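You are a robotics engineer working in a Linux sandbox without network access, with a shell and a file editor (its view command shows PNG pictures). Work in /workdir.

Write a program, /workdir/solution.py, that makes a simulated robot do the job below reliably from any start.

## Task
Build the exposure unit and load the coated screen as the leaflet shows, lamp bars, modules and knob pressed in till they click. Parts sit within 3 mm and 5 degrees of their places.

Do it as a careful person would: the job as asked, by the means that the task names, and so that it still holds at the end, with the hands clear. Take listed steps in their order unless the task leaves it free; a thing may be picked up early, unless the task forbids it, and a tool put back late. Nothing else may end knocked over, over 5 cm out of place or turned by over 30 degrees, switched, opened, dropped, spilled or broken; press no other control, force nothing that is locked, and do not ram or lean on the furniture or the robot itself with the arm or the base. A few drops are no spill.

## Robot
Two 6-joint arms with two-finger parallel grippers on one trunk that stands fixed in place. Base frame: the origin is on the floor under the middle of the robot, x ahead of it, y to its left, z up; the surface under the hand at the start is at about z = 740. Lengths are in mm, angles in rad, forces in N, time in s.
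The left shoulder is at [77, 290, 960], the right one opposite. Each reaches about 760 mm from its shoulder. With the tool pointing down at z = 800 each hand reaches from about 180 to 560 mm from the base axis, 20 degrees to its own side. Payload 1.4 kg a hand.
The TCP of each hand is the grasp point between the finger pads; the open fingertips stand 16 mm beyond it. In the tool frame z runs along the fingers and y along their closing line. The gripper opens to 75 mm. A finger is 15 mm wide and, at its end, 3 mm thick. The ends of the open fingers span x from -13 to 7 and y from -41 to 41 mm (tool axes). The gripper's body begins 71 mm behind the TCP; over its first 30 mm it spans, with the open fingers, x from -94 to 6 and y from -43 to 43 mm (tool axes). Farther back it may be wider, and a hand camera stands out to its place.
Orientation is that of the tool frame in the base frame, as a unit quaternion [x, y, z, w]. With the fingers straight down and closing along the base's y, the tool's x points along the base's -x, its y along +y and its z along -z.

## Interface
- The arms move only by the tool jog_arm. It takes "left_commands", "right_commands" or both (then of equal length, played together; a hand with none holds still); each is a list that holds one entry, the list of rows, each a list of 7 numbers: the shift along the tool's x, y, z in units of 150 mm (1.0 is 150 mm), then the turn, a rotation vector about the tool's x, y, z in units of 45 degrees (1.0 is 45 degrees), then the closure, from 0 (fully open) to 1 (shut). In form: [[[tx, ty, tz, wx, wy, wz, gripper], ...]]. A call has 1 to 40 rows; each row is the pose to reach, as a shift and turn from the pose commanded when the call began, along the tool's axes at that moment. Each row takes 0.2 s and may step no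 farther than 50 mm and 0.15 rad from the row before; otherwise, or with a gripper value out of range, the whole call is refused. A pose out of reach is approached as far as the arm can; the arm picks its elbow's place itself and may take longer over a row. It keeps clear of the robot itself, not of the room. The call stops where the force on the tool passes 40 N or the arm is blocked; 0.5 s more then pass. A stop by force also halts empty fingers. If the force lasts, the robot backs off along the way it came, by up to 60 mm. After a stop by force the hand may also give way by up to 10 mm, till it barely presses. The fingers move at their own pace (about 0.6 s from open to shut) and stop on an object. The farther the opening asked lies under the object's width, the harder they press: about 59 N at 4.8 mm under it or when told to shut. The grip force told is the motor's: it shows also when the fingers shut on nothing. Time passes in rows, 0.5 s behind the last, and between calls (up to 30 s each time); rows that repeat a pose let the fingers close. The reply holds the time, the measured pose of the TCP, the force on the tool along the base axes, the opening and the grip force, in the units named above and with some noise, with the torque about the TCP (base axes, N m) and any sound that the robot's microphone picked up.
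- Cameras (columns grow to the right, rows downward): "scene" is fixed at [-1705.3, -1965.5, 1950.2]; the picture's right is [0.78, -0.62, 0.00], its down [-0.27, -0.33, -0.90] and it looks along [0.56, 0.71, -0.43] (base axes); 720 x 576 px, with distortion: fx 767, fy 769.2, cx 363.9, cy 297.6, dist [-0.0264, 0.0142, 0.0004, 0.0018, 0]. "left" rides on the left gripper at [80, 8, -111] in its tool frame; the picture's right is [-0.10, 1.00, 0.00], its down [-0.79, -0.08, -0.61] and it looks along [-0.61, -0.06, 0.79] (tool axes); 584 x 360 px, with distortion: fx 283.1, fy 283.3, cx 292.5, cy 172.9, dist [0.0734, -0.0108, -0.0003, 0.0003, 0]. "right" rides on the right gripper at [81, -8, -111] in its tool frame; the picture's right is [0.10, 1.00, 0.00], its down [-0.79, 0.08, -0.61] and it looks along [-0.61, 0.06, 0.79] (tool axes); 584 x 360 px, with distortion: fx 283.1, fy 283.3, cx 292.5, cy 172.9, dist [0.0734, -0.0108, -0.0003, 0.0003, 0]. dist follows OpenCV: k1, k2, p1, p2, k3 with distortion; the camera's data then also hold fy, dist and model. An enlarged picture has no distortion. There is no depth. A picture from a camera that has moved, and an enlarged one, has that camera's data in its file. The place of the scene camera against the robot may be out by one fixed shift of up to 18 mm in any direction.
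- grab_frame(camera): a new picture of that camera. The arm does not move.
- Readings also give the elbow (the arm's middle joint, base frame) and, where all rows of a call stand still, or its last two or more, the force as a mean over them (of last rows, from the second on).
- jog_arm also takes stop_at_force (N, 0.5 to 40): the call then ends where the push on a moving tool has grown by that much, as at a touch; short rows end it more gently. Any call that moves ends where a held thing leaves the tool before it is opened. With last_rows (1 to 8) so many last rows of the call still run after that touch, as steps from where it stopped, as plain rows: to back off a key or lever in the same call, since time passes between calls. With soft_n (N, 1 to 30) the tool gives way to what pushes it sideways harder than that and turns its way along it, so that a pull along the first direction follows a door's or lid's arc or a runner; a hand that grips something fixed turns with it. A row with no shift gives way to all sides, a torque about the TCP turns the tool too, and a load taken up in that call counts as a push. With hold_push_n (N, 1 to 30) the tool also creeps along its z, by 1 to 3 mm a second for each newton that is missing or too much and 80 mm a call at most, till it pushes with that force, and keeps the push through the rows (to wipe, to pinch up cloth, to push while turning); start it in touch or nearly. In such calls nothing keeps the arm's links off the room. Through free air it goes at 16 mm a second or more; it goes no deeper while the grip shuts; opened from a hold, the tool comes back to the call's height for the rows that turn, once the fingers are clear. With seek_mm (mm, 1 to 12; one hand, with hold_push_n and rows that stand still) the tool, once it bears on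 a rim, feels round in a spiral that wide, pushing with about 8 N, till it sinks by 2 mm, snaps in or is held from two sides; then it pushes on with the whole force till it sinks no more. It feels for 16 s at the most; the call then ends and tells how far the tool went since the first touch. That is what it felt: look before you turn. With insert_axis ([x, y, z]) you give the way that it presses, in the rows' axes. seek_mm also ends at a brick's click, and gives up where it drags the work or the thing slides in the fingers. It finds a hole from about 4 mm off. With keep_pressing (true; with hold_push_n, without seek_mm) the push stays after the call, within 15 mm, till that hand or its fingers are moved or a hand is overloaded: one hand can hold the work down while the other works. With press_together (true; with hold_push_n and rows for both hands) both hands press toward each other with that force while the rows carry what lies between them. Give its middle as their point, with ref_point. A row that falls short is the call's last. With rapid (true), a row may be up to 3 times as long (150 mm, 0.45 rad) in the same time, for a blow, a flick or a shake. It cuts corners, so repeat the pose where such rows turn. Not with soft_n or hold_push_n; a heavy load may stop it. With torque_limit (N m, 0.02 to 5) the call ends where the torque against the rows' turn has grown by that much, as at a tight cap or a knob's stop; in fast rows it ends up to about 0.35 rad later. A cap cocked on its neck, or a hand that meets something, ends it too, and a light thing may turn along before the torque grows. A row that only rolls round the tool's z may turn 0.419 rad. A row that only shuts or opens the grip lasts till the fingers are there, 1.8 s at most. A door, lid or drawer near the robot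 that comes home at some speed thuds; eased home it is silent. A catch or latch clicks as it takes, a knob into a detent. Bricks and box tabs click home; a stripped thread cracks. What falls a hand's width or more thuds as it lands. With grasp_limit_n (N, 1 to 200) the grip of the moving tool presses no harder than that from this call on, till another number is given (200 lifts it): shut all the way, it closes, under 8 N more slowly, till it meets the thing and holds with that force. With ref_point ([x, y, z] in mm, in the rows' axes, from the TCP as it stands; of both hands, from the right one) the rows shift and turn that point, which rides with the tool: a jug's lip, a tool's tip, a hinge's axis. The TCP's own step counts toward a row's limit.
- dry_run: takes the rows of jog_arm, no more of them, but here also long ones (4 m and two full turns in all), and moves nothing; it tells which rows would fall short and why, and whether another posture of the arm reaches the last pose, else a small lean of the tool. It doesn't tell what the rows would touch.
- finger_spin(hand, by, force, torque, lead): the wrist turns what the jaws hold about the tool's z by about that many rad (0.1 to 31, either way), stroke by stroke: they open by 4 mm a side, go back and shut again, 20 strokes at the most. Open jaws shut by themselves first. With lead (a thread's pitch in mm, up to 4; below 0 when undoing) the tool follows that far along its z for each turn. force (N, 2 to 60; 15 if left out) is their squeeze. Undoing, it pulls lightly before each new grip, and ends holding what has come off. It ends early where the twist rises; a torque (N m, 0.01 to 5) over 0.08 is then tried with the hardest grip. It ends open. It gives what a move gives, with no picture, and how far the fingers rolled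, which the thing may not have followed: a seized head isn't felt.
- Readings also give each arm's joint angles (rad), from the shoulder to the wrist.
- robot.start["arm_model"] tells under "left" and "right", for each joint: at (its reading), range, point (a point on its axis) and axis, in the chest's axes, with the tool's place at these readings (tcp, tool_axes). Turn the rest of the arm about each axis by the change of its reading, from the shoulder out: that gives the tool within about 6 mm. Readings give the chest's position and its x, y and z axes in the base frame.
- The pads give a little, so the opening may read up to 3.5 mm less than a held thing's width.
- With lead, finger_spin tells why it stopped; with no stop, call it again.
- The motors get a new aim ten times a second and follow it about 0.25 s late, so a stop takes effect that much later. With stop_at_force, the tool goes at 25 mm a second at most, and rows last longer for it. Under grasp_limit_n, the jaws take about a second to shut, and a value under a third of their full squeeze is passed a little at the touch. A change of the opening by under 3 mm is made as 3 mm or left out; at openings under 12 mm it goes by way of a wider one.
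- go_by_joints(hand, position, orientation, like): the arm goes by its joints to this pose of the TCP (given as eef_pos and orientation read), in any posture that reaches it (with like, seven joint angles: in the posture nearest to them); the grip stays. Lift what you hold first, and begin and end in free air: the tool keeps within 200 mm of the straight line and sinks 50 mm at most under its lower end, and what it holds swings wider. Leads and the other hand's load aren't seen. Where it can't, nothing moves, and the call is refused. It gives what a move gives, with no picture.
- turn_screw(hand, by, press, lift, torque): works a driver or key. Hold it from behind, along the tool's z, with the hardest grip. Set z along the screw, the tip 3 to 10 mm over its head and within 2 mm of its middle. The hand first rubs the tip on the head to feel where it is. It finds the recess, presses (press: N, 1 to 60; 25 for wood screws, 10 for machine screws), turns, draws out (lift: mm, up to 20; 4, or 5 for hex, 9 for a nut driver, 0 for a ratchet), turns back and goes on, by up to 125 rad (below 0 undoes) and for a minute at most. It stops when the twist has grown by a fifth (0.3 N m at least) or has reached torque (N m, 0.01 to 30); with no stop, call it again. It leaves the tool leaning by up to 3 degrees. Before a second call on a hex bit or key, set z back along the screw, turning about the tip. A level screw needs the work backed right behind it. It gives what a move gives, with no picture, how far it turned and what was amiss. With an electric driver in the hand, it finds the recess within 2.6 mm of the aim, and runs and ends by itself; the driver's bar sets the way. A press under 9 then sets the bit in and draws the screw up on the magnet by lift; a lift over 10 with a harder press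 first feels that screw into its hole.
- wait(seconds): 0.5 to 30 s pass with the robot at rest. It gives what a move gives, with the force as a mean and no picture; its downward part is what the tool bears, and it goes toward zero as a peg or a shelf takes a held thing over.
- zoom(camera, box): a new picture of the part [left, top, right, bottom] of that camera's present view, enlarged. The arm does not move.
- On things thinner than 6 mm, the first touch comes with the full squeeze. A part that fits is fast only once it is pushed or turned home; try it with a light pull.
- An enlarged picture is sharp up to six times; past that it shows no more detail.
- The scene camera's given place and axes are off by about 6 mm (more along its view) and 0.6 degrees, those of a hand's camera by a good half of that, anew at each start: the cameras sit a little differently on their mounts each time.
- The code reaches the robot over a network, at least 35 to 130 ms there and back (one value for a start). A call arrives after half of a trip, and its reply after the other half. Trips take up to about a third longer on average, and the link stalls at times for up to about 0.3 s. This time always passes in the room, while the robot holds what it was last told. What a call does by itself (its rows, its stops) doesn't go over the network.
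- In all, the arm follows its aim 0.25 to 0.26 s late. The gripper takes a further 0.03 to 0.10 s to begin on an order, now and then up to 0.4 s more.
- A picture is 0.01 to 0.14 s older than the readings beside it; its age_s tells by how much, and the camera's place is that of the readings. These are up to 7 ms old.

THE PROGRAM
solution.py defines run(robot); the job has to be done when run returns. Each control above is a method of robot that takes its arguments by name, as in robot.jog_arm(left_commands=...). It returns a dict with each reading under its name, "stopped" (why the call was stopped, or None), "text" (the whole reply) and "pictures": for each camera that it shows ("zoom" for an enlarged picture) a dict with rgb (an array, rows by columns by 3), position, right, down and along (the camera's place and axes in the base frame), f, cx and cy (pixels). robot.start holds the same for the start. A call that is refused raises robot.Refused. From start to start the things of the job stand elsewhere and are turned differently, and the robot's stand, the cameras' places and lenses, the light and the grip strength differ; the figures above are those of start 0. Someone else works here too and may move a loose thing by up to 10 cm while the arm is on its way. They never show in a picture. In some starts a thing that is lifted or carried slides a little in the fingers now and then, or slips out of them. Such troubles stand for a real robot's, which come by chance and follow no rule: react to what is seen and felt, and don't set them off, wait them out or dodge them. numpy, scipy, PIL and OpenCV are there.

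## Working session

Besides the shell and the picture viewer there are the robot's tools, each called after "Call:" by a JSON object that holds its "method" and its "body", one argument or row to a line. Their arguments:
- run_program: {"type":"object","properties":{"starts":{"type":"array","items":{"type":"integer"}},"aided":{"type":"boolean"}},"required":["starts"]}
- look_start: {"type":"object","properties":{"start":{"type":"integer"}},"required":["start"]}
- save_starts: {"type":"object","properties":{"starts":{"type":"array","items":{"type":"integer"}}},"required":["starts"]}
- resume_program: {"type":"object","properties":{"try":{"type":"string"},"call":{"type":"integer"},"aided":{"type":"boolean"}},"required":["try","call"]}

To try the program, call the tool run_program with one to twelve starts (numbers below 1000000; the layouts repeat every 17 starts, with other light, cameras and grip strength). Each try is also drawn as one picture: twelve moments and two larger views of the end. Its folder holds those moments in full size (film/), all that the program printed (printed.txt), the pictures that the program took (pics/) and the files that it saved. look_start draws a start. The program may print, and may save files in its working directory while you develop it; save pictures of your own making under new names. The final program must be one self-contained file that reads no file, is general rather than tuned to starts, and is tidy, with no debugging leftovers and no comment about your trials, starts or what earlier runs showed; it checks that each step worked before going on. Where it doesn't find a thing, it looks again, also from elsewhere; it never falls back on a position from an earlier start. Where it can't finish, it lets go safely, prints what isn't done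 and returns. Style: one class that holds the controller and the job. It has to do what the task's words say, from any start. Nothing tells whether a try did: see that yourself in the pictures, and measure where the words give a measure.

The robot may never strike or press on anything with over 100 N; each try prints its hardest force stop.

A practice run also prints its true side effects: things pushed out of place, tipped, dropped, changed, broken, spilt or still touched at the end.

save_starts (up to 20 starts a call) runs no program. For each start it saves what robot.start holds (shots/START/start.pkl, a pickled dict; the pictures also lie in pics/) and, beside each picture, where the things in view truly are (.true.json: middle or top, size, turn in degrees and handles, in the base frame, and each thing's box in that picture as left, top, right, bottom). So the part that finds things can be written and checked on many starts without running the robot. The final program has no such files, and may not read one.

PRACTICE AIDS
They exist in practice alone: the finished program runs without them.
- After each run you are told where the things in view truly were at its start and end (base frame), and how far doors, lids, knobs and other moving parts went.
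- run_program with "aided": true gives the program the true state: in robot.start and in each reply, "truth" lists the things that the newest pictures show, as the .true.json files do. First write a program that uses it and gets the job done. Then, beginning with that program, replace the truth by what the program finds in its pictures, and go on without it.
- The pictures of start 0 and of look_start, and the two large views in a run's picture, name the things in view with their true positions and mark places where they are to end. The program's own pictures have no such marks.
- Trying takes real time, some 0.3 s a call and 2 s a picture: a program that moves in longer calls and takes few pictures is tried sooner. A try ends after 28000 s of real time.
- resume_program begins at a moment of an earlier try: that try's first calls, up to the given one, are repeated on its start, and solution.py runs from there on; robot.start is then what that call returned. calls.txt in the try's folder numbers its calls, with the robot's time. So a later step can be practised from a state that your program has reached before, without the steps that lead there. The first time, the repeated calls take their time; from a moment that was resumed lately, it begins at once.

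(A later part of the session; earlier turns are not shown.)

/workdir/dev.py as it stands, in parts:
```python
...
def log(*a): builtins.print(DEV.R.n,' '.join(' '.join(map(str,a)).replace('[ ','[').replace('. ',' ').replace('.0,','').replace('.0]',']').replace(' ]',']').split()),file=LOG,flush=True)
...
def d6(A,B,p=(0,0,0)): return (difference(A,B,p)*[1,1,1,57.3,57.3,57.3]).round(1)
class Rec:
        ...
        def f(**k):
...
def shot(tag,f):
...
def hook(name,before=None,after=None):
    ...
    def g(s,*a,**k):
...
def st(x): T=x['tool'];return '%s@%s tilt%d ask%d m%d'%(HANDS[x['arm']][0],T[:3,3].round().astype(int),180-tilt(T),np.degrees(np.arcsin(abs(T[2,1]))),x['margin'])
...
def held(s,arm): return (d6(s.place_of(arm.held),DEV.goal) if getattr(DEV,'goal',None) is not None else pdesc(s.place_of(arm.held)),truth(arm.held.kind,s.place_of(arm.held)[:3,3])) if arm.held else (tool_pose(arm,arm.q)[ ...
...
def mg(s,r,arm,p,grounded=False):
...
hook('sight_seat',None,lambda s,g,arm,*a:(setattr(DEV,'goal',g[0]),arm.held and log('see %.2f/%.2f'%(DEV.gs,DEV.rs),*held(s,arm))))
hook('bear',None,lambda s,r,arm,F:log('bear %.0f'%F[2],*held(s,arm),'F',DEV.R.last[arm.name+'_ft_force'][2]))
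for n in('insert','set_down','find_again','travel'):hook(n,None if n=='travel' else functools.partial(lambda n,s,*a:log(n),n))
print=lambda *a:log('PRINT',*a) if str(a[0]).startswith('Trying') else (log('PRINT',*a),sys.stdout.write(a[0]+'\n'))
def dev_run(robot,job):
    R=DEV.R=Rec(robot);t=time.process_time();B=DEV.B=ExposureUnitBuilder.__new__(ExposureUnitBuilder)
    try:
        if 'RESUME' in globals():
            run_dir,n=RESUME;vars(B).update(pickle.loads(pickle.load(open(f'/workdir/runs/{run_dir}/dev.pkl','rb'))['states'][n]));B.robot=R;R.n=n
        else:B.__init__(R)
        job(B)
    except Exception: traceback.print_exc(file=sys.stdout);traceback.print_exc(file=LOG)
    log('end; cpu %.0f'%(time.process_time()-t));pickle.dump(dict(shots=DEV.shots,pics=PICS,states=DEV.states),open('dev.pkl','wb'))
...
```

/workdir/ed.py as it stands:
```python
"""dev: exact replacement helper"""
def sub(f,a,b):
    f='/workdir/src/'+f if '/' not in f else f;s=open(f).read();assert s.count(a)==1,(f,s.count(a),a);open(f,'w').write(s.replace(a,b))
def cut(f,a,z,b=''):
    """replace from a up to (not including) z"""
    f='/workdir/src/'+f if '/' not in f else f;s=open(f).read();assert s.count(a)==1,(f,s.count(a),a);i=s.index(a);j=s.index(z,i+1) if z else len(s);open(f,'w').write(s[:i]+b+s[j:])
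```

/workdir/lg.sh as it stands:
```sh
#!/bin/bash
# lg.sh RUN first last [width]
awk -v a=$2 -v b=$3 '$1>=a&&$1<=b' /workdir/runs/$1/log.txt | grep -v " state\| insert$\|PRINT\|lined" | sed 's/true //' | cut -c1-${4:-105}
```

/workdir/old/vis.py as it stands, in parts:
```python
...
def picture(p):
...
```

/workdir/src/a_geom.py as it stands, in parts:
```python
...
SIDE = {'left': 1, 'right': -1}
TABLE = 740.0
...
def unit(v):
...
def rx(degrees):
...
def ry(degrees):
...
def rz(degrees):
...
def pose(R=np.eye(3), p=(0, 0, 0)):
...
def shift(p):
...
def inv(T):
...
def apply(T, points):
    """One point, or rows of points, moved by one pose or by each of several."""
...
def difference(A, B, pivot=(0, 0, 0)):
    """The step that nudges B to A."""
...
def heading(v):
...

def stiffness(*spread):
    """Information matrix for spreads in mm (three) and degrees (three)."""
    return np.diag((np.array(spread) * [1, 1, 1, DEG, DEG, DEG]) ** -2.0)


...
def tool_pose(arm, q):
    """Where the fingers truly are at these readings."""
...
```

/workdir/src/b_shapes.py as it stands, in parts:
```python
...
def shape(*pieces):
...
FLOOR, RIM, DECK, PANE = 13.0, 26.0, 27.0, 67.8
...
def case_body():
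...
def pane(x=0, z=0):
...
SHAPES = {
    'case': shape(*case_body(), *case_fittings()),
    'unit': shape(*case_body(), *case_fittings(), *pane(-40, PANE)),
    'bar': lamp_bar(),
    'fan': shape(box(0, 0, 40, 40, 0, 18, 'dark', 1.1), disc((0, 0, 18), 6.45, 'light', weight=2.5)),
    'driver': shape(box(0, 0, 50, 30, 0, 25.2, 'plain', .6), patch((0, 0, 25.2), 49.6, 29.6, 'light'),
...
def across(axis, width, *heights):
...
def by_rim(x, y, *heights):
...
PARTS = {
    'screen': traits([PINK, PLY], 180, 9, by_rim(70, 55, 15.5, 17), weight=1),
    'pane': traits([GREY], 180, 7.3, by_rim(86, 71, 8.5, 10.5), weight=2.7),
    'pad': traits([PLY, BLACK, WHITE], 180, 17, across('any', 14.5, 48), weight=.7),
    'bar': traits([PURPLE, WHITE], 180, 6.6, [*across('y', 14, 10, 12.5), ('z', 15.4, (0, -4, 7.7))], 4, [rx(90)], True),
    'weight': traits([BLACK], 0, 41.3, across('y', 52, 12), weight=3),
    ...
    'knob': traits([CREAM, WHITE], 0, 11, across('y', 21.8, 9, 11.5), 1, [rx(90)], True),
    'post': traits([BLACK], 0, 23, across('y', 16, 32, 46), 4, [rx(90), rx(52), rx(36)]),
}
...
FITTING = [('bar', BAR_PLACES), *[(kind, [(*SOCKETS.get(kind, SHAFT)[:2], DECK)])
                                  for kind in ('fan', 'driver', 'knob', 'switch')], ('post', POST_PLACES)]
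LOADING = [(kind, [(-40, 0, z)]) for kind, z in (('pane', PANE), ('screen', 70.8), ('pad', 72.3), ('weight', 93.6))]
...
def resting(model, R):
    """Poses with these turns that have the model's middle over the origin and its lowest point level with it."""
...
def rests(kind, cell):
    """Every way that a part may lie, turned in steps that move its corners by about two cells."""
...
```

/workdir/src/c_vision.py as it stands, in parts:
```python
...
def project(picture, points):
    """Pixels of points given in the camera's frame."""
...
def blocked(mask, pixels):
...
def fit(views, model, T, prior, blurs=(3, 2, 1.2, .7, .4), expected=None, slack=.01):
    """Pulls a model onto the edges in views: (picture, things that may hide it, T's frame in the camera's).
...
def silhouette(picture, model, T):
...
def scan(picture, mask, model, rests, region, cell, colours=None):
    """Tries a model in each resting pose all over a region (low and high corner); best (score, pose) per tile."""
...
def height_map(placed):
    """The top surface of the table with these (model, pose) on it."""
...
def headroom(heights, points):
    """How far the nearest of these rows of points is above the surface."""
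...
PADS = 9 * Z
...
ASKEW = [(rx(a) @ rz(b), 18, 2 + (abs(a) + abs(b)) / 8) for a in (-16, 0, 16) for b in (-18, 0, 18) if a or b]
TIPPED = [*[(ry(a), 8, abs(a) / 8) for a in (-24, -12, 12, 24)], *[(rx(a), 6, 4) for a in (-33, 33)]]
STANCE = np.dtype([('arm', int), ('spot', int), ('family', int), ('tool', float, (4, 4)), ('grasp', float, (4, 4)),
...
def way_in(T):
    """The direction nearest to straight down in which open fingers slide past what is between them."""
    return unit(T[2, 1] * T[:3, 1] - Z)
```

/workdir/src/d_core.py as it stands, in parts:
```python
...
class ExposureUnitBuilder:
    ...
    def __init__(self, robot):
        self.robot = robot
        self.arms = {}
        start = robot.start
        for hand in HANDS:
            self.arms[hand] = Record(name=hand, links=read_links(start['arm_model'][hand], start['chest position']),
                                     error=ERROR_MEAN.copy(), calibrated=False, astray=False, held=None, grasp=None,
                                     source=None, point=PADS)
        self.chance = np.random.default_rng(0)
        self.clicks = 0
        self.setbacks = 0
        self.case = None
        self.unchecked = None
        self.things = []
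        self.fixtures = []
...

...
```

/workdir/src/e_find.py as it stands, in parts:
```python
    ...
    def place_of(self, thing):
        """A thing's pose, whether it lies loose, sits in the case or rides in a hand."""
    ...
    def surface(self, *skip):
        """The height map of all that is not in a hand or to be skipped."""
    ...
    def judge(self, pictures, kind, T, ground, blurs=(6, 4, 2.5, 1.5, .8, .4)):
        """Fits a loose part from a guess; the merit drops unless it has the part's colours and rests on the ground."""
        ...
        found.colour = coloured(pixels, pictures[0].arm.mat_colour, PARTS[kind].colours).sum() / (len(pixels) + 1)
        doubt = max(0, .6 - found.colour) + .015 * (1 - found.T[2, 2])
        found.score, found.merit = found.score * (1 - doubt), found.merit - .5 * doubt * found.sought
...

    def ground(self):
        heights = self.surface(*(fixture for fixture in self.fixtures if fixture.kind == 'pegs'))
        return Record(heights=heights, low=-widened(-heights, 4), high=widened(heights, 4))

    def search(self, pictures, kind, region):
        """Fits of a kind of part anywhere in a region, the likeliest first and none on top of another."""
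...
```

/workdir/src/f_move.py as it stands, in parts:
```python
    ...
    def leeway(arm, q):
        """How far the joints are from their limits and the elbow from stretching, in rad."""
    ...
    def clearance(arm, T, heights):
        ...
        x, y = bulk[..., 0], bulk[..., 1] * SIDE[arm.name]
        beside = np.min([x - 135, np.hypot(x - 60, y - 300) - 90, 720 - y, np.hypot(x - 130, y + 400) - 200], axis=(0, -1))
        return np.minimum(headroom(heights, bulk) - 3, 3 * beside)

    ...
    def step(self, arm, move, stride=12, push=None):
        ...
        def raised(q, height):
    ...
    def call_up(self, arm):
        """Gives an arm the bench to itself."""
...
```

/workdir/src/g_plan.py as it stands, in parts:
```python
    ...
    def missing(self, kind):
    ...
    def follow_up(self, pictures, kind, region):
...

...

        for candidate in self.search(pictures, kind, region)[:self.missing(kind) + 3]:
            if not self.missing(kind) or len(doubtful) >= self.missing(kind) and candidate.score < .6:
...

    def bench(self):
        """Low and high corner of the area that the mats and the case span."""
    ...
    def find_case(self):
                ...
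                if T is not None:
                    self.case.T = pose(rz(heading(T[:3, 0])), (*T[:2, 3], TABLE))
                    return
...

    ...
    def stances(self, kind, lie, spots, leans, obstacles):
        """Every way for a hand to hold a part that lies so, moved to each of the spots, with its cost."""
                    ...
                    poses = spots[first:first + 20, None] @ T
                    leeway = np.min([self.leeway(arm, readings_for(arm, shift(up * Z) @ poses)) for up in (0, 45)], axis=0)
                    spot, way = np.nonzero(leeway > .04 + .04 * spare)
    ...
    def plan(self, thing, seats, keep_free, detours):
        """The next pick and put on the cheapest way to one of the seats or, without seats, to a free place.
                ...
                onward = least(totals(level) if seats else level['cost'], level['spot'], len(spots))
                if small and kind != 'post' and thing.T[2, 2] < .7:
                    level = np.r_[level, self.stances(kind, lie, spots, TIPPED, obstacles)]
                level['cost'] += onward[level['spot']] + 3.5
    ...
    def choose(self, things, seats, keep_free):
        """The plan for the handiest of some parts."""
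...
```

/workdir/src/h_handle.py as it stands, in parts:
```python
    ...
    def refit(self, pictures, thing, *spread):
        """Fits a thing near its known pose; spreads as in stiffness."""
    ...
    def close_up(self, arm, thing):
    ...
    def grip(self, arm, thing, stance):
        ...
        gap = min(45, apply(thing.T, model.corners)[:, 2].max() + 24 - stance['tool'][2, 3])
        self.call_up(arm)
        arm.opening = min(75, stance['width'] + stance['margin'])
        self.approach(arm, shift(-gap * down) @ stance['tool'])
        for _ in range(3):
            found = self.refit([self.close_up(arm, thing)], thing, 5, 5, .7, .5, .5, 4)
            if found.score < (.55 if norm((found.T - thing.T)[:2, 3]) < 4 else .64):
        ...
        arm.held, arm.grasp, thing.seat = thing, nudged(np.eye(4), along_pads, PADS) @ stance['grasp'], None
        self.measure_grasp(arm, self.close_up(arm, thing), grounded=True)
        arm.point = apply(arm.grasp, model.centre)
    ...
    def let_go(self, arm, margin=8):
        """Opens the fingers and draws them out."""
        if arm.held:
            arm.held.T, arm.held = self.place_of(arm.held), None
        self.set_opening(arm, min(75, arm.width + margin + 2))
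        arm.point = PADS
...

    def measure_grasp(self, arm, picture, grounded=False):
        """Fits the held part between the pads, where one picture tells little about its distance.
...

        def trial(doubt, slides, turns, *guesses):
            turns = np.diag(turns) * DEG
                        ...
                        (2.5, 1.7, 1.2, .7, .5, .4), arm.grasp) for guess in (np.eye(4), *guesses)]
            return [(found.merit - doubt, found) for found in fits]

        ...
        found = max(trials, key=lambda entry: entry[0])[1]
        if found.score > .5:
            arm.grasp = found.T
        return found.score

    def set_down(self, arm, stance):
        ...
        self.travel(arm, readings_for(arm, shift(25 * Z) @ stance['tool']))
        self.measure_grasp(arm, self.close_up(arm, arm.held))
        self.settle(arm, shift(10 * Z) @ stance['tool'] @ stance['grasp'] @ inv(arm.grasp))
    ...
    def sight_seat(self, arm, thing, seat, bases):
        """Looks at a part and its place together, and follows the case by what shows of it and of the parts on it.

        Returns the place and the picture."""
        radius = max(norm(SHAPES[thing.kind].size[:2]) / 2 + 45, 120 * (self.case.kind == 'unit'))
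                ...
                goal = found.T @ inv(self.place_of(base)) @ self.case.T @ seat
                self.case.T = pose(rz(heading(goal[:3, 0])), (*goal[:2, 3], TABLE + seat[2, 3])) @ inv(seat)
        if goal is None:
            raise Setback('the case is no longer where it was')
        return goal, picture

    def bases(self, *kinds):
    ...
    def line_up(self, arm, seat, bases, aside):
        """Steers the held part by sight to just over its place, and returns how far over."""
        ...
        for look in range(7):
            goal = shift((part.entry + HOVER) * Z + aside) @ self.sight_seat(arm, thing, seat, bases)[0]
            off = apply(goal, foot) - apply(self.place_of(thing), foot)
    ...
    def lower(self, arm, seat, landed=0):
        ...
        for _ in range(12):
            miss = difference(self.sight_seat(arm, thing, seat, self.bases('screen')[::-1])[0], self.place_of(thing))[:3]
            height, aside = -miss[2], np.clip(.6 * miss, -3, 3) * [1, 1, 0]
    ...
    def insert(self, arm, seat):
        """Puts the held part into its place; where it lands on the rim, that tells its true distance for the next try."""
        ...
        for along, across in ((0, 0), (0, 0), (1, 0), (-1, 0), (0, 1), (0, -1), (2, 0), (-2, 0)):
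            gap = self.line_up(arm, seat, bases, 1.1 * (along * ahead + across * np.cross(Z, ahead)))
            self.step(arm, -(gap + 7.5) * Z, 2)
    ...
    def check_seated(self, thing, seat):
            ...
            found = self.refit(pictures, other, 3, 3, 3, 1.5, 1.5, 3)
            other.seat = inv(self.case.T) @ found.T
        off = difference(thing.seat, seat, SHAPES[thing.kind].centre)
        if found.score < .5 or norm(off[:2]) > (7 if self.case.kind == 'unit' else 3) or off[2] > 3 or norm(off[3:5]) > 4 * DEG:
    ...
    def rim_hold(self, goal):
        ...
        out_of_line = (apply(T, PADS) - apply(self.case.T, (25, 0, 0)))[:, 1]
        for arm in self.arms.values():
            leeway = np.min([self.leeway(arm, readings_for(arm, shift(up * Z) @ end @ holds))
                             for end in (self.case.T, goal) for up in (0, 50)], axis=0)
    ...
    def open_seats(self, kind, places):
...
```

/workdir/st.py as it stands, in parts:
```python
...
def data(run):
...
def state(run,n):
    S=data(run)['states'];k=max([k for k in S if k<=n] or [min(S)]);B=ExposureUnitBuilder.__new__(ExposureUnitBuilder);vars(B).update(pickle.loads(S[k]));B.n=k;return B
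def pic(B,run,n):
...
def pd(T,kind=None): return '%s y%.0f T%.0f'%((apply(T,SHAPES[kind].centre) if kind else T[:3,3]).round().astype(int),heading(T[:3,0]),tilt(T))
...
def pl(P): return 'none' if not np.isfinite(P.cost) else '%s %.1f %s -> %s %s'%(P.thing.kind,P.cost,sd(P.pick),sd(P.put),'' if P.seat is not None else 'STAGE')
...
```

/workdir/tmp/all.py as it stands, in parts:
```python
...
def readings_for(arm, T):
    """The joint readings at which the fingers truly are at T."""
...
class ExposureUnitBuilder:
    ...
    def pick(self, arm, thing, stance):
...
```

```bash
cd /workdir; cat > tmp/e1.py <<'E'
import sys;sys.path.insert(0,'/workdir')
from ed import *
sub('a_geom.py','''def stiffness(*spread):''','''def levelled(T, height):
    return pose(rz(heading(T[:3, 0])), (*T[:2, 3], height))


def stiffness(*spread):''')
sub('g_plan.py',"self.case.T = pose(rz(heading(T[:3, 0])), (*T[:2, 3], TABLE))","self.case.T = levelled(T, TABLE)")
sub('h_handle.py',"pose(rz(heading(goal[:3, 0])), (*goal[:2, 3], TABLE + seat[2, 3])) @ inv(seat)","levelled(goal, TABLE + seat[2, 3]) @ inv(seat)")
sub('h_handle.py','''            other.seat = inv(self.case.T) @ found.T
        off = difference(thing.seat, seat, SHAPES[thing.kind].centre)''','''            other.seat = levelled(inv(self.case.T) @ found.T, other.seat[2, 3])
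        off = difference(inv(self.case.T) @ found.T, seat, SHAPES[thing.kind].centre)''')
cut('h_handle.py','    def measure_grasp(','        def trial(','''    def fit_grasp(self, arm, pictures, grounded=False):
        """Fits the held part between the pads, where pictures tell little about its distance.

        While it stands on the ground its height is known; afterwards a change has to show clearly to be believed."""
        thing, tools = arm.held, [tool_pose(arm, picture.q) for picture in pictures]
        model, down = SHAPES[thing.kind], way_in(tools[0]) @ tools[0][:3, :3]
        views = [self.views([picture], thing.kind, tool @ arm.grasp, thing, tool)[0] for picture, tool in zip(pictures, tools)]
        level = np.cross(Y, down)

''')
sub('h_handle.py',"return [(found.merit - doubt, found) for found in fits]","return [(found.merit - doubt * len(views), found) for found in fits]")
sub('h_handle.py','''        if found.score > .5:
            arm.grasp = found.T
        return found.score
''','''        return found.T if found.score > .5 else arm.grasp

    def check_grasp(self, arm):
        """Follows a part that has slid in the fingers; as what lies behind it can feign that, it has to show from three places."""
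        pictures, corners = [self.close_up(arm, arm.held)], SHAPES[arm.held.kind].corners
        grasp = self.fit_grasp(arm, pictures)
        if norm(apply(grasp, corners) - apply(arm.grasp, corners), axis=1).max() > 1:
            tool = tool_pose(arm, arm.aim)
            moves = [25 * Z, 25 * Z + 20 * unit((arm.links.base - tool[:3, 3]) @ tool[:3, 1] * tool[:3, 1] * [1, 1, 0])]
            for move in moves:
                self.step(arm, move)
                pictures.append(self.close_up(arm, arm.held))
            grasp = self.fit_grasp(arm, pictures)
            for move in moves[::-1]:
                self.step(arm, -move)
        arm.grasp = grasp
''')
sub('h_handle.py',"self.measure_grasp(arm, self.close_up(arm, thing), grounded=True)","arm.grasp = self.fit_grasp(arm, [self.close_up(arm, thing)], grounded=True)")
sub('h_handle.py',"self.measure_grasp(arm, self.close_up(arm, arm.held))","self.check_grasp(arm)")
sub('h_handle.py','''        """Looks at a part and its place together, and follows the case by what shows of it and of the parts on it.

        Returns the place and the picture."""''','''        """Looks past a part for its place, and follows the case by what shows of it and of the parts on it."""''')
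sub('h_handle.py','''        if arm.held:
            self.measure_grasp(arm, picture)
''','')
sub('h_handle.py',"return goal, picture","return goal")
s=open('/workdir/src/h_handle.py').read()
s=s.replace("self.sight_seat(arm, thing, seat, bases)[0]","self.sight_seat(arm, thing, seat, bases)").replace("self.bases('screen')[::-1])[0]","self.bases('screen')[::-1])")
open('/workdir/src/h_handle.py','w').write(s)
sub('h_handle.py','''            gap = self.line_up(''','''            self.check_grasp(arm)
            gap = self.line_up(''')
# wall
sub('d_core.py',"source=None, point=PADS)","source=None, point=PADS, wall=720)")
sub('f_move.py','''        beside = np.min([x - 135, np.hypot(x - 60, y - 300) - 90, 720 - y, np.hypot(x - 130, y + 400) - 200], axis=(0, -1))
        return np.minimum(headroom(heights, bulk) - 3, 3 * beside)''','''        beside = np.min([x - 135, np.hypot(x - 60, y - 300) - 90, arm.wall - y, np.hypot(x - 130, y + 400) - 200], axis=(0, -1))
        forearm = arm.wall - 85 - apply(T, WRIST)[..., 1] * SIDE[arm.name]
        return np.min([headroom(heights, bulk) - 3, 3 * beside, 3 * forearm], axis=0)''')
sub('e_find.py','''        for arm in self.arms.values():
            arm.mat_colour''','''        self.arms['left'].wall = self.bench()[1, 1] + 210
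        for arm in self.arms.values():
            arm.mat_colour''')
# bar on its side
sub('b_shapes.py',"('z', 15.4, (0, -4, 7.7))","('z', 15.4, (0, -7, 7.7))")
sub('b_shapes.py',"by_rim(70, 55, 15.5, 17)","by_rim(70, 55, 15.5, 17, 18.5)")
sub('c_vision.py',"TIPPED = [*[(ry(a), 8, abs(a) / 8) for a in (-24, -12, 12, 24)], *[(rx(a), 6, 4) for a in (-33, 33)]]",
"TIPPED = [(ry(a), 8, abs(a) / 8) for a in (-24, -12, 12, 24)]\nNARROW = [(np.eye(3), 3, 4)]")
sub('g_plan.py','''                if small and kind != 'post' and thing.T[2, 2] < .7:
''','''                if kind == 'bar' and thing.T[2, 2] < .7:
                    level = np.concatenate([level, *(self.stances(kind, shift(1.5 * Z) @ resting(SHAPES[kind], rx(tip) @ R),
                                                                  spots, NARROW, obstacles) for tip in (-32, 32))])
                elif small and kind != 'post' and thing.T[2, 2] < .7:
''')
sub('e_find.py',"doubt = max(0, .6 - found.colour) + .015 * (1 - found.T[2, 2])","doubt = max(0, .6 - found.colour) + .015 * (1 - found.T[2, 2]) + .2 * (kind in ('bar', 'switch') and found.T[2, 2] < -.7)")
E
python3 tmp/e1.py; grep -n "WRIST\|wrist" src/a_geom.py | head; sed -n 112,204p src/a_geom.py | grep -n "tool\b" | head
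```

```text
132:                  wrist=DOWN @ (np.r_[P[5, :2], P[4, 2]] - tcp), used=used, zero=zero, signs=signs,
139:    wrist = (links.shoulder * X + turn(1, pitch[..., 0]) @ (links.upper * Z) + turn(1, pitch[..., 1]) @ links.fore
142:    return pose(R, links.base + (swing @ wrist[..., None])[..., 0] - R @ links.wrist)
148:    wrist = apply(T, links.wrist) - links.base
149:    swing = np.arctan2(wrist[..., 1], wrist[..., 0])
152:    out = np.hypot(wrist[..., 0], wrist[..., 1]) - links.shoulder + links.drop * np.sin(pitch)
153:    up = wrist[..., 2] + links.drop * np.cos(pitch)
173:# What parts an arm from its readings: base shift and tilt, joint offsets, wrist sag, camera shift and turn.
183:    """True joint angles less the read ones; the wrist yields to the hand's weight."""
35:    """Joint angles for tool poses; beyond the reach the elbow comes out straight."""
57:    """How far the commands have to lead rows of joint angles for a point of the tool to push with a force."""
```

```bash
cd /workdir; cat > tmp/e2.py <<'E'
import sys;sys.path.insert(0,'/workdir')
from ed import *
sub('f_move.py',"apply(T, WRIST)","apply(T, arm.links.wrist)")
sub('e_find.py','''        heights = self.surface(*(fixture for fixture in self.fixtures if fixture.kind == 'pegs'))
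''','''        """What a loose part may rest on; what seems to lie on the leaflet is printed there."""
        heights = self.surface(*(fixture for fixture in self.fixtures if fixture.kind == 'pegs'))
        heights[height_map([(SHAPES['leaflet'], fixture.T) for fixture in self.fixtures if fixture.kind == 'leaflet']) > TABLE] += 300
''')
E
python3 tmp/e2.py; grep -n -B4 "out of reach" runs/024_start8/log.txt runs/024_start0/log.txt | cut -d/ -f3 | cut -c1-330 | grep -v "^--\|PRINT" | head -40
```

```text
log.txt-174-470 bear -4 [-0.1 -1.4 -1.8 0.3 -0.2 0.1] true [468 -47 781] y-90 T0 F 4.9
log.txt-175-471 bear 0 [0.2 -0.7 -0.4 0.2 -0.5 0.1] true [468 -47 781] y-90 T0 F 0.1
log.txt-176-473 -- state
log.txt-177-473 plan knob 11.1 r@[292 -346 759] tilt22 ask2 m16 -> r@[450 -355 768] tilt43 ask0 m8 STAGE
log.txt:178:474 SETBACK in travel the right arm was stopped (out of reach)
log.txt-181-478 find_again
log.txt-182-485 inspect knob 0.91 [295.9 -347 751.5] y-91.5 T89.9
log.txt-183-485 -- state
log.txt-184-485 plan knob 12.0 r@[290 -346 760] tilt23 ask6 m16 -> r@[450 -331 770] tilt43 ask0 m8 STAGE
log.txt:185:487 SETBACK in grip the right arm was stopped (out of reach)
log.txt-188-491 find_again
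log.txt-189-498 inspect knob 0.88 [295.8 -347.2 751.5] y-91.5 T90.0
log.txt-190-498 -- state
log.txt-191-498 plan knob 10.9 r@[292 -347 760] tilt22 ask0 m16 -> r@[362 -306 768] tilt43 ask0 m8 STAGE
log.txt:192:500 SETBACK in grip the right arm was stopped (out of reach)
log.txt-171-449 -- state
log.txt-172-449 plan knob 1.6 r@[264 -202 766] tilt7 ask0 m16 -> r@[290 -74 787] tilt22 ask0 m8
log.txt-173-452 refit knob 0.99 n65 [-0.2 0.6 -0.3 -0 0.2 1.4]
log.txt-174-452 correct [0.1 1.3 0.6 0.1 0 1.2]
log.txt:175:454 SETBACK in grip the right arm was stopped (out of reach)
```

```bash
cd /workdir; ls runs/024_start8; for n in 474 487 500; do grep "^ *$n[ :.]" runs/024_start8/calls.txt | cut -c1-400; done; grep "^ *454[ :.]" runs/024_start0/calls.txt | cut -c1-400; cat > t14.py <<'E'
from st import *
for r,n in (('024_start8',473),('024_start8',485),('024_start8',498),('024_start0',449)):
    B=state(r,n)
    for a in B.arms.values():a.wall=720
    ts=[t for t in B.things if t.kind=='knob'];P=B.choose(ts,[shift(FITTING[3][1][0])],());print(pl(P))
    for up in (0,20,45):
        T=shift(up*Z)@P.pick['tool'];q=readings_for(P.arm,T);print(q,B.leeway(P.arm,q).round(2),'cam',apply(T,P.arm.eye[:3,3]).round(),'wrist',apply(T,P.arm.links.wrist).round())
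print(P.arm.links.range.T,P.arm.links.base)
E
python3 t14.py
```

```text
calls.txt
dev.pkl
film
film.png
log.txt
pics
printed.txt
solution.py
474 874.9 s jog_arm
487 904.9 s jog_arm
500 935.7 s jog_arm
454 781.8 s jog_arm
knob 11.1 r@[ 292 -346  759] t22 ask2 m16 -> r@[ 450 -355  768] t43 ask0 m8 STAGE
[-0.21  0.12  1.2  -1.77  0.05  0.16] 0.28 cam [ 176. -348.  833.] wrist [ 269. -339.  930.]
[-0.21  0.01  1.18 -1.64  0.05  0.16] 0.3 cam [ 176. -348.  853.] wrist [ 269. -339.  950.]
[-0.21 -0.11  1.14 -1.48  0.05  0.16] 0.35 cam [ 176. -348.  878.] wrist [ 269. -339.  975.]
knob 12.0 r@[ 290 -346  760] t23 ask6 m16 -> r@[ 450 -331  770] t43 ask0 m8 STAGE
[-0.14  0.11  1.22 -1.8  -0.05  0.13] 0.26 cam [ 174. -342.  834.] wrist [ 268. -326.  929.]
[-0.14 -0.    1.2  -1.66 -0.05  0.13] 0.29 cam [ 174. -342.  854.] wrist [ 268. -326.  949.]
[-0.14 -0.12  1.15 -1.49 -0.05  0.13] 0.33 cam [ 174. -342.  879.] wrist [ 268. -326.  974.]
knob 10.9 r@[ 292 -347  760] t22 ask0 m16 -> r@[ 362 -306  768] t43 ask0 m8 STAGE
[-0.24  0.12  1.2  -1.76  0.08  0.17] 0.29 cam [ 176. -351.  833.] wrist [ 270. -345.  930.]
[-0.24  0.02  1.17 -1.63  0.08  0.17] 0.31 cam [ 176. -351.  853.] wrist [ 270. -345.  950.]
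[-0.24 -0.1   1.13 -1.47  0.08  0.17] 0.36 cam [ 176. -351.  878.] wrist [ 270. -345.  975.]
knob 1.6 r@[ 264 -202  766] t7 ask0 m16 -> r@[290 -74 787] t22 ask0 m8 
[ 0.44  0.23  0.96 -1.35 -0.08 -0.47] 0.52 cam [ 174. -206.  866.] wrist [ 287. -204.  937.]
[ 0.44  0.16  0.94 -1.25 -0.08 -0.47] 0.54 cam [ 174. -206.  886.] wrist [ 287. -204.  957.]
[ 0.43  0.07  0.9  -1.13 -0.08 -0.47] 0.58 cam [ 174. -206.  911.] wrist [ 287. -204.  982.]
[[-2.58 -1.54 -1.54 -3.11 -1.54 -2.06]
 [ 3.02  2.06  1.48 -0.03  1.54  2.06]] [  59.9 -299.9  960.2]
```

```bash
cd /workdir; sed -i 's/beside = np.min(\[x - 135,/beside = np.min([x - 172,/' src/f_move.py; grep -n "plan screen" runs/024_start8/log.txt; a=$(grep "plan screen" runs/024_start8/log.txt | head -1 | cut -d' ' -f1); ./lg.sh 024_start8 $a $((a+24)) 150; echo; grep -A7 "plan weight" runs/024_start13/log.txt | cut -c1-150 | head -24
```

```text
390:853 plan screen 2.6 l@[441 384 777] tilt0 ask0 m16 -> l@[417 133 837] tilt0 ask0 m8
406:885 plan screen 2.8 l@[441 383 778] tilt0 ask0 m16 -> l@[416 131 837] tilt0 ask0 m8
423:919 plan screen 4.9 l@[441 384 777] tilt0 ask0 m8 -> l@[416 131 837] tilt0 ask0 m8
438:951 plan screen 5.1 l@[442 381 777] tilt7 ask0 m16 -> l@[416 132 837] tilt7 ask0 m8
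853 check pane [-0.9 0.4 0.6] [-1 1.] 0.93
853 plan screen 2.6 l@[441 384 777] tilt0 ask0 m16 -> l@[417 133 837] tilt0 ask0 m8
856 refit screen 0.99 n207 [-1.5 0.4 -0.6 0.1 0.1 0.1]
856 correct [-1.1 2 -0.3 0 -0.1 0.1]
860 grasp 0.96 n154 [0.3 -0.1 -0 -0.2 0.1 -0.1]
860 picked screen w 13.0 sag [0.2 -0.9 -0.6 -0.1 0 -0.1]
866 grasp 0.98 n168 [-0 0.1 0.1 0.7 3.6 0.4]
866 refit unit 0.52 n121 [0.4 2.8 0.2 0.1 0.4 0.1]
866 SETBACK in sight_seat the case is no longer where it was
867 bear 0 [469.6 97.9 830.1] y-90.6 T3.8 [468 97 838] y-91 T4 F -0.6
869 set_down

1102 plan weight 4.8 r@[607 -381 770] tilt30 ask14 m16 -> r@[397 34 853] tilt37 ask0 m8
1107 refit weight 0.71 n87 [1.8 1.8 0.9 -0.1 0 -8]
1107 correct [1.3 2.5 -1.8 -0.2 0.5 -7.9]
1107 SETBACK in correct the right arm does not reach
1107 PRINT Trying again, as the right arm does not reach.
1111 case [433.4 46.4 740] y17.8 T0.0 true [433 54 759] y18 T0
1111 find_again
1118 inspect weight 0.89 [607.6 -385.6 760.6] y-33.1 T17.7 true [610 -378 758] y168 T18
--
1118 plan weight 5.8 r@[608 -381 769] tilt30 ask14 m16 -> r@[398 29 853] tilt37 ask0 m8
1121 refit weight 0.69 n87 [1.3 -0.2 1.1 -0.1 0 -3.1]
1121 correct [0.7 1.1 -0.2 -0.1 0.1 -3.3]
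1121 SETBACK in correct the right arm does not reach
1121 PRINT Trying again, as the right arm does not reach.
1125 case [431.9 50.1 740] y17.4 T0.0 true [433 54 759] y18 T0
1125 find_again
1132 inspect weight 0.96 [607.7 -384.6 761.1] y-13.0 T17.6 true [610 -378 758] y168 T18
--
1132 plan weight 6.5 r@[607 -379 769] tilt38 ask15 m16 -> r@[396 32 852] tilt45 ask0 m8
1135 refit weight 0.78 n88 [1.1 1 0.3 -0.1 -0.3 -2.8]
1135 correct [0.8 1.1 -0.8 -0.3 -0.3 -2.8]
1135 SETBACK in correct the right arm does not reach
1135 PRINT Trying again, as the right arm does not reach.
1139 case [431.7 49.3 740] y17.7 T0.0 true [433 54 759] y18 T0
```

```bash
cd /workdir; cat > tmp/e3.py <<'E'
import sys;sys.path.insert(0,'/workdir')
from ed import *
sub('c_vision.py',"return unit(T[2, 1] * T[:3, 1] - Z)","return unit(T[..., 2, 1:2] * T[..., :3, 1] - Z)")
sub('g_plan.py',"readings_for(arm, shift(up * Z) @ poses)) for up in (0, 45)]","readings_for(arm, shift(-up * way_in(poses)) @ poses)) for up in (0, 45)]")
sub('h_handle.py',"found = self.refit([self.close_up(arm, thing)], thing, 5, 5, .7, .5, .5, 4)","found = self.refit([self.close_up(arm, thing)], thing, 5, 5, .7, .5, .5, .1 if round_from_above else 4)")
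sub('h_handle.py',"""        self.call_up(arm)
        arm.opening = min(75, stance""","""        round_from_above = not PARTS[thing.kind].period and abs(thing.T[2, 2]) > .9
        self.call_up(arm)
        arm.opening = min(75, stance""")
E
python3 tmp/e3.py; ./lg.sh 024_start8 885 1000 130 | grep "grasp\|see\|refit unit\|SETB\|stack"; grep -h -A6 "picked screen" runs/024_*/log.txt | grep "grasp" | cut -c1-90; python3 show.py 024_start8 866 1 1
```

```text
892 grasp 0.95 n150 [1 0 0 0.8 0.2 0.5]
898 refit unit 0.55 n65 [2.1 -1.6 -2 0.1 0 0.4]
898 see 0.98/0.55 [-0.6 0.8 28.2 -0.3 -0.4 -0.4] [468 93 844] y-91 T1
900 refit unit 0.53 n96 [-0.7 0.6 -0.1 0.2 0.3 0]
900 SETBACK in sight_seat the case is no longer where it was
926 grasp 0.98 n153 [0.1 -0.1 -0 -0.2 0 0.4]
932 refit unit 0.45 n126 [1.6 3.9 0.5 0.1 0.4 0.3]
932 SETBACK in sight_seat the case is no longer where it was
958 grasp 0.98 n176 [0.3 -0 -0 0.1 0 0.1]
964 grasp 0.99 n177 [-0 -0.1 0.5 0.3 3.9 0.1]
964 refit unit 0.66 n102 [0.4 3.1 -0.1 -0.1 0.4 -0.1]
964 see 0.99/0.66 [-0.7 -2.4 21.1 4 -0.3 -0.2] [469 95 840] y-90 T4
966 see 0.99/0.74 [-0.4 -0.1 12.6 -0.2 -0.1 0.1] [470 98 831] y-90 T0
968 see 0.98/0.89 [0.4 -0.3 2.9 0.1 -0.3 0] [470 98 822] y-90 T0
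969 see 0.97/0.87 [0.4 -0.4 3 -0 -0.2 -0] [470 98 822] y-90 T0
972 see 0.98/0.83 [-0.1 -0.4 1 -0.3 -0.4 0.1] [470 98 820] y-90 T0
978 refit unit 0.87 n384 [0.2 -3.1 1 -0.6 0.1 -0]
978 stack screen [0.1 -0.5 0.5] [-1 0.] 0.97
987 grasp 0.99 n66 [-0.2 0 -0.2 0.1 0.1 -0]
875 grasp 1.00 n117 [0.1 -0.1 0.1 -0.5 4.8 -0.3]
906 grasp 1.00 n105 [0.2 -0 -1.3 0.1 0 0]
866 grasp 0.98 n168 [-0 0.1 0.1 0.7 3.6 0.4]
964 grasp 0.99 n177 [-0 -0.1 0.5 0.3 3.9 0.1]
```

View /workdir/m.png

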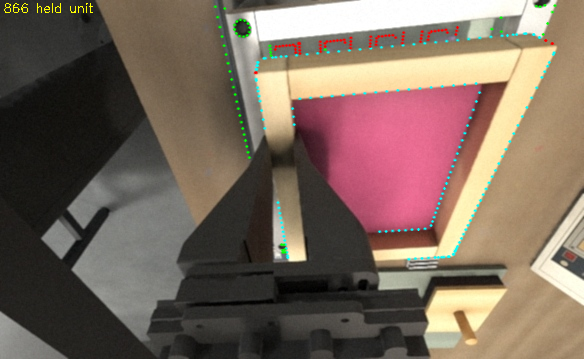

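```bash
cd /workdir; sed -n 99,131p src/b_shapes.py; cat > t14.py <<'E'
from st import *
old=SHAPES['unit'];new=shape(*case_body(),*pane(-40,PANE))
for r,n0,ns in (('024_start8',951,(964,966,968,972)),):
    B=state(r,n0);t=[t for t in B.things if t.kind=='screen'][0]
    for n,h in zip(ns,(21,12.6,3,1)):
        p=pic(B,r,n);t.T=shift(h*Z)@B.case.T@shift(LOADING[1][1][0]);t.T=B.refit([p],t,3,3,3,3,3,3).T
        for m in (old,new):
            SHAPES['unit']=m;f=B.refit([p],B.case,3,3,1,.3,.3,1.5);print(n,'%.2f n%d'%(f.score,f.sought),difference(f.T,B.case.T,(-40,0,70))[:3],np.sqrt(np.diag(np.linalg.inv(f.information)))[:3],end=' | ')
        print()
E
python3 t14.py
```

```text
FLOOR, RIM, DECK, PANE = 13.0, 26.0, 27.0, 67.8
BAR_PLACES = [(-40, y, FLOOR) for y in (-54, -18, 18, 54)]
POST_PLACES = [(-40 + x, y, FLOOR) for x in (-86, 86) for y in (-71, 71)]
SOCKETS = {'switch': (82.2, -62, 24, 24), 'fan': (100.2, 12, 40, 40), 'driver': (100.2, 68, 50, 30)}
SHAFT = (122.2, -62)


def case_body():
    return [box(101.35, 0, 77.3, 190, 0, DECK, 'blue', 1, 6), box(-138.5, 0, 3, 190, 0, RIM, 'blue', .5, 6),
            *[box(-38.65, y, 202.7, 3, 0, RIM, 'blue', .5, 6) for y in (-93.5, 93.5)],
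            box(0, 0, 278, 188, 0, FLOOR, 'plain', weight=0), patch((-37.15, 0, FLOOR), 199.7, 184, 'light', 6)]


def case_fittings():
    pieces = [cylinder(*SHAFT, 2.9, DECK, 38, 'steel', 1, .5)]
    for x, y, z in POST_PLACES:
        pieces.append(cylinder(x, y, 3.4, z, 36, 'steel', 1, .5))
    for s in (-1, 1):
        for x, y, z in BAR_PLACES:
            pieces += [patch((x + 52 * s, y, z + .1), 6, 6, 'gold', 2),
                       socket_wall(x + 60.4 * s, y, z, 90 - 90 * s, 20.6, 6.6),
                       *[socket_wall(x + 55 * s, y + 7.4 * t, z, 90 * t, 16.7, 6.6) for t in (-1, 1)]]
        for x, y, length, width in SOCKETS.values():
            pieces += [patch((x + 6 * s, y, DECK + .1), 6, 6, 'plain', 2),
                       socket_wall(x + s * (length / 2 + .4), y, DECK, 90 - 90 * s, width + 6.8, 5.5),
                       socket_wall(x, y + s * (width / 2 + .4), DECK, 90 * s, length + 6.8, 5.5)]
    return pieces


def pane(x=0, z=0):
    return [*frame(186, 156, 12, 'plain', .5, x, z),
            *[disc((x + u, v, z + 12), 3.8, 'dark') for u in (-86, 86) for v in (-71, 71)]]

964 0.65 n101 [ 0.62  3.21 -0.22] [0.24 0.27 0.29] | 964 0.99 n50 [ 0.8   3.51 -0.24] [0.21 0.26 0.25] | 
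966 0.79 n100 [1.48 2.23 1.81] [0.17 0.19 0.27] | 966 1.00 n74 [1.47 2.33 1.7 ] [0.16 0.19 0.27] | 
968 0.87 n110 [0.97 3.43 1.01] [0.16 0.19 0.2 ] | 968 0.87 n110 [0.97 3.43 1.01] [0.16 0.19 0.2 ] | 
972 0.84 n70 [-0.4   2.82 -0.74] [0.22 0.25 0.36] | 972 0.84 n70 [-0.4   2.82 -0.74] [0.22 0.25 0.36] | 
```

```bash
cd /workdir; sed -i "s/'unit': shape(\*case_body(), \*case_fittings(), /'unit': shape(*case_body(), /" src/b_shapes.py; cat > t14.py <<'E'
from st import *
r='024_start9';B=state(r,280);P=np.array([404,347,767.]);ims=[]
for n in sorted(data(r)['pics']):
    if n>280:break
    p=pic(B,r,n);s=apply(inv(p.T),P);px=project(p,s)
    if s[2]>50 and not blocked(p.mask,px) and (n<30 or 176<n<196 or 218<n<258):
        h=60*p.focal/s[2];M=np.array([[80/h,0,80-px[0]*80/h],[0,80/h,80-px[1]*80/h]]);im=cv2.warpAffine(p.rgb[...,::-1].copy(),M,(160,160));cv2.putText(im,str(n),(2,14),0,.5,(0,255,255));ims.append(im)
ims+= [0*ims[0]]*(-len(ims)%6);cv2.imwrite('m.png',np.vstack([np.hstack(ims[i:i+6]) for i in range(0,len(ims),6)]))
E
python3 t14.py
```

```text
(no output)
```

View /workdir/m.png

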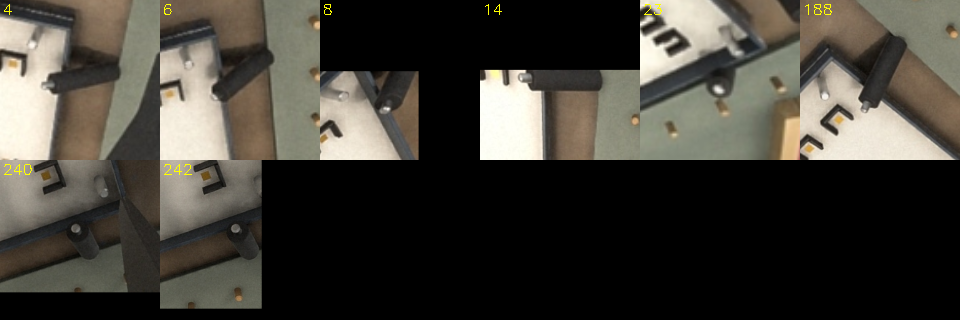

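```bash
cd /workdir; cat > t14.py <<'E'
from st import *
r='024_start9';B=state(r,280);P=np.array([404,347,767.]);kind='post';model=SHAPES[kind];g=B.ground()
true=pose(rz(-125)@ry(0));region=B.bench() + [[-70, -70], [110, 70]]
for ns in ((4,6,8,10,12,14),(188,)):
  ps=[pic(B,r,n) for n in ns]
  for p in ps:
    mask = p.mask + sum(silhouette(p, SHAPES[t.kind], B.place_of(t)) for t in B.things)
    for i,(s,T) in enumerate(scan(p,mask,model,rests(kind,2),region,2,PARTS[kind].colours)):
        if norm(apply(T,model.centre)-P)<35:
            ray = p.T[:3, 3] - apply(T, model.centre);raised = shift(np.arange(-6, 100, 3)[:, None] * ray / ray[2]) @ T
            T2=raised[np.argmax(headroom(g.heights, apply(raised, model.edges['point'])) > -4)]
            f=B.judge(ps,kind,T2,g);pts=apply(f.T,model.edges['point']);f0=B.judge(ps,kind,T,g)
            print(p.n,i,'%.2f'%s,pd(T,kind),'|',pd(T2,kind),'|',pd(f.T,kind),'%.2f %.0f'%(f.score,f.merit),np.round([headroom(g.low,pts),headroom(g.high,pts)]),'|',pd(f0.T,kind),'%.2f'%f0.score)
E
python3 t14.py
```

```text
4 0 0.91 [375 352 776] y-59 T36 | [378 352 770] y-59 T36 | [388 353 764] y-57 T50 0.71 34 [ -5. -11.] | [387 353 768] y-56 T47 0.69
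4 8 0.77 [427 336 772] y-93 T52 | [413 338 790] y-93 T52 | [426 335 766] y-95 T64 0.53 14 [ -4. -21.] | [431 335 763] y-75 T63 0.52
4 42 0.41 [425 326 754] y-127 T90 | [418 327 763] y-127 T90 | [428 335 759] y-103 T97 0.42 -31 [  2. -17.] | [429 336 752] y-92 T77 0.00
6 1 0.84 [403 332 776] y-79 T36 | [391 329 794] y-79 T36 | [399 332 781] y-41 T30 0.71 49 [ -2. -16.] | [402 332 775] y-101 T30 0.00
6 24 0.48 [417 344 754] y41 T90 | [411 342 763] y41 T90 | [409 350 760] y50 T105 0.68 36 [ -4. -20.] | [416 348 751] y35 T96 0.00
8 3 0.84 [403 332 776] y-31 T36 | [407 335 770] y-31 T36 | [408 339 763] y-41 T33 0.00 -1000 [-8. -8.] | [403 336 771] y-58 T33 0.72
8 27 0.54 [417 362 754] y14 T90 | [404 353 772] y14 T90 | [403 347 766] y8 T51 0.87 119 [-1. -7.] | [413 350 752] y31 T89 0.00
12 21 0.48 [423 334 776] y-52 T36 | [424 335 770] y-52 T36 | [418 332 764] y-70 T34 0.00 -1000 [-19. -32.] | [421 331 769] y-81 T47 0.00
14 6 0.75 [417 340 776] y-100 T36 | [412 344 791] y-100 T36 | [416 340 792] y-71 T27 0.36 -44 [ 9. -6.] | [416 338 765] y-86 T38 0.00
14 16 0.63 [407 350 754] y-168 T90 | [405 352 763] y-168 T90 | [403 353 760] y-180 T132 0.00 -1000 [-10. -13.] | [405 352 753] y176 T130 0.00
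14 29 0.41 [419 326 754] y-66 T90 | [415 329 766] y-66 T90 | [417 334 762] y-84 T89 0.54 11 [  2. -12.] | [419 330 755] y-71 T98 0.00
188 1 0.88 [385 364 776] y-52 T36 | [385 364 776] y-52 T36 | [384 359 775] y-47 T39 0.72 16 [ 0. -3.] | [384 359 775] y-47 T39 0.72
188 24 0.43 [417 318 754] y164 T90 | [412 321 763] y164 T90 | [407 324 765] y169 T87 0.51 1 [ 3. -4.] | [413 318 756] y156 T88 0.48
```

```bash
cd /workdir; cat > t14.py <<'E'
from st import *
for r,e in (('024_start9',280),('024_start6',186),('024_start14',100),('024_start0',100)):
  B=state(r,e);kind='post';model=SHAPES[kind];region=B.bench() + [[-70, -70], [110, 70]]
  P=[apply(t.T,model.centre) for t in B.things if t.kind==kind]+[np.array([404,347,767.])]*(e==280);B.things=[t for t in B.things if t.kind!=kind]
  ns=sorted(data(r)['pics'])[:12];ps=[pic(B,r,n) for n in ns];print(r)
  print(' '.join('%s%.2f/%d/c%.2f'%('*' if min(norm(apply(f.T,model.centre)-p) for p in P)<28 else '',f.score,f.merit,f.colour) for f in B.search(ps,kind,region)[:12]))
E
python3 t14.py
```

```text
024_start9
*0.91/136/c0.76 0.73/85/c0.54 *0.98/74/c0.70 0.63/64/c0.39 0.50/61/c0.18 0.50/58/c0.24 *0.72/55/c0.57 0.65/54/c0.48 0.88/46/c0.61 0.64/41/c0.67 *0.63/35/c0.69 0.45/19/c0.22
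024_start6
*0.93/187/c0.87 *0.81/174/c0.86 *0.76/88/c0.60 0.63/60/c0.68 *0.68/57/c0.62 *0.64/45/c0.69 *0.68/39/c0.66 0.51/38/c0.34 0.54/35/c0.68 0.41/29/c0.17 0.47/20/c0.68 0.40/-3/c0.61
024_start14
*0.97/214/c0.84 *0.86/185/c0.90 *0.72/96/c0.83 0.62/78/c0.41 0.65/66/c0.48 *0.61/60/c0.55 0.50/32/c0.59 *0.56/29/c0.47 0.52/26/c0.48 0.48/11/c0.33 0.46/3/c0.52 0.45/3/c0.48
024_start0
*0.78/137/c0.87 *0.93/132/c0.84 *0.91/95/c0.92 0.67/74/c0.57 *0.72/53/c0.81 0.48/38/c0.44 0.60/31/c0.58 0.40/1/c0.38 *0.41/-13/c0.44 *0.40/-23/c0.33 0.40/-25/c0.24
```

```bash
cd /workdir; cat > tmp/e4.py <<'E'
import sys;sys.path.insert(0,'/workdir')
from ed import *
sub('g_plan.py',"for candidate in self.search(pictures, kind, region)[:self.missing(kind) + 3]:","for candidate in sorted(self.search(pictures, kind, region), key=lambda found: -found.score)[:self.missing(kind) + 4]:")
sub('b_shapes.py',"across('y', 16, 32, 46), 4,","across('y', 16, 32, 46) + across('z', 63, 31.5), 4,")
sub('/workdir/st.py',"B.n=k;return B","B.n=k;[vars(a).setdefault('wall',720) for a in B.arms.values()];return B")
sub('/workdir/dev.py',"B.robot=R;R.n=n","B.robot=R;R.n=n;[vars(a).setdefault('wall',720) for a in B.arms.values()]")
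cut('/workdir/dev.py',"def mg(","hook('bear'",'''def mg(s,r,arm,ps,grounded=False):
    p=ps[-1];T=tool_pose(arm,p.q)@r;f=fit(s.views([p],arm.held.kind,T,arm.held),SHAPES[arm.held.kind],T,stiffness(*[.01]*6),(.4,));shot('held',f);d=d6(r,arm.grasp,apply(inv(arm.grasp),PADS))
    if grounded or abs(d).max()>.45 or f.score<.6 or len(ps)>1:log('grasp%d %.2f n%d'%(len(ps),f.score,f.sought),d)
hook('fit_grasp',None,mg)
hook('sight_seat',None,lambda s,g,arm,*a:(setattr(DEV,'goal',g),arm.held and log('see %.2f'%DEV.rs,*held(s,arm))))
''')
E
python3 tmp/e4.py; cat > t14.py <<'E'
from st import *
import time
for r,n,k in (('024_start9',812,'post'),('024_start6',690,'screen'),('024_start5',150,'bar'),('024_start1',150,'bar'),('024_start8',473,'knob'),('024_start0',449,'knob')):
    B=state(r,n);pls=dict(FITTING+LOADING)[k]
    for t in B.things:
        if t.kind=='pane' and t.seat is not None:t.seat=levelled(t.seat,PANE)
    for t in B.things:
        if t.kind==k and t.seat is None and (k!='bar' or t.T[2,2]<.7):
            t0=time.time();P=B.plan(t,B.open_seats(k,pls),(),True);print(r,pd(t.T,k),pl(P),'%.0fs'%(time.time()-t0),np.isfinite(P.cost) and (P.pick['width'],pd(P.put['tool']@P.put['grasp'],k)))
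E
python3 t14.py
```

```text
024_start9 [371 362 748] y-87 T90 post 17.6 l@[371 361 759] t7 ask0 m16 -> l@[407 -87 768] t14 ask0 m16 STAGE 8s (np.float64(63.0), '[406 -90 757] y-120 T90')
024_start6 [411 325 758] y90 T0 screen 2.0 l@[465 290 777] t0 ask0 m16 -> l@[454  76 838] t0 ask0 m8  1s (np.float64(14.0), '[509  41 820] y-90 T0')
024_start5 [ 291 -177  747] y-88 T90 bar 16.4 r@[ 290 -177  763] t0 ask0 m16 -> r@[345 190 760] t58 ask58 m3 STAGE 1s (np.float64(15.4), '[355 199 751] y135 T32')
024_start1 [ 421 -400  748] y-9 T180 none 2s False
024_start8 [ 295 -346  751] y-92 T90 knob 11.2 r@[ 297 -346  760] t7 ask2 m16 -> r@[ 391 -288  769] t7 ask0 m16 STAGE 6s (np.float64(21.8), '[ 390 -289  760] y-45 T90')
024_start0 [ 266 -202  755] y31 T30 knob 2.6 r@[ 266 -202  766] t7 ask0 m16 -> r@[289 -77 786] t37 ask0 m8  2s (np.float64(21.8), '[287 -72 776] y-90 T0')
```

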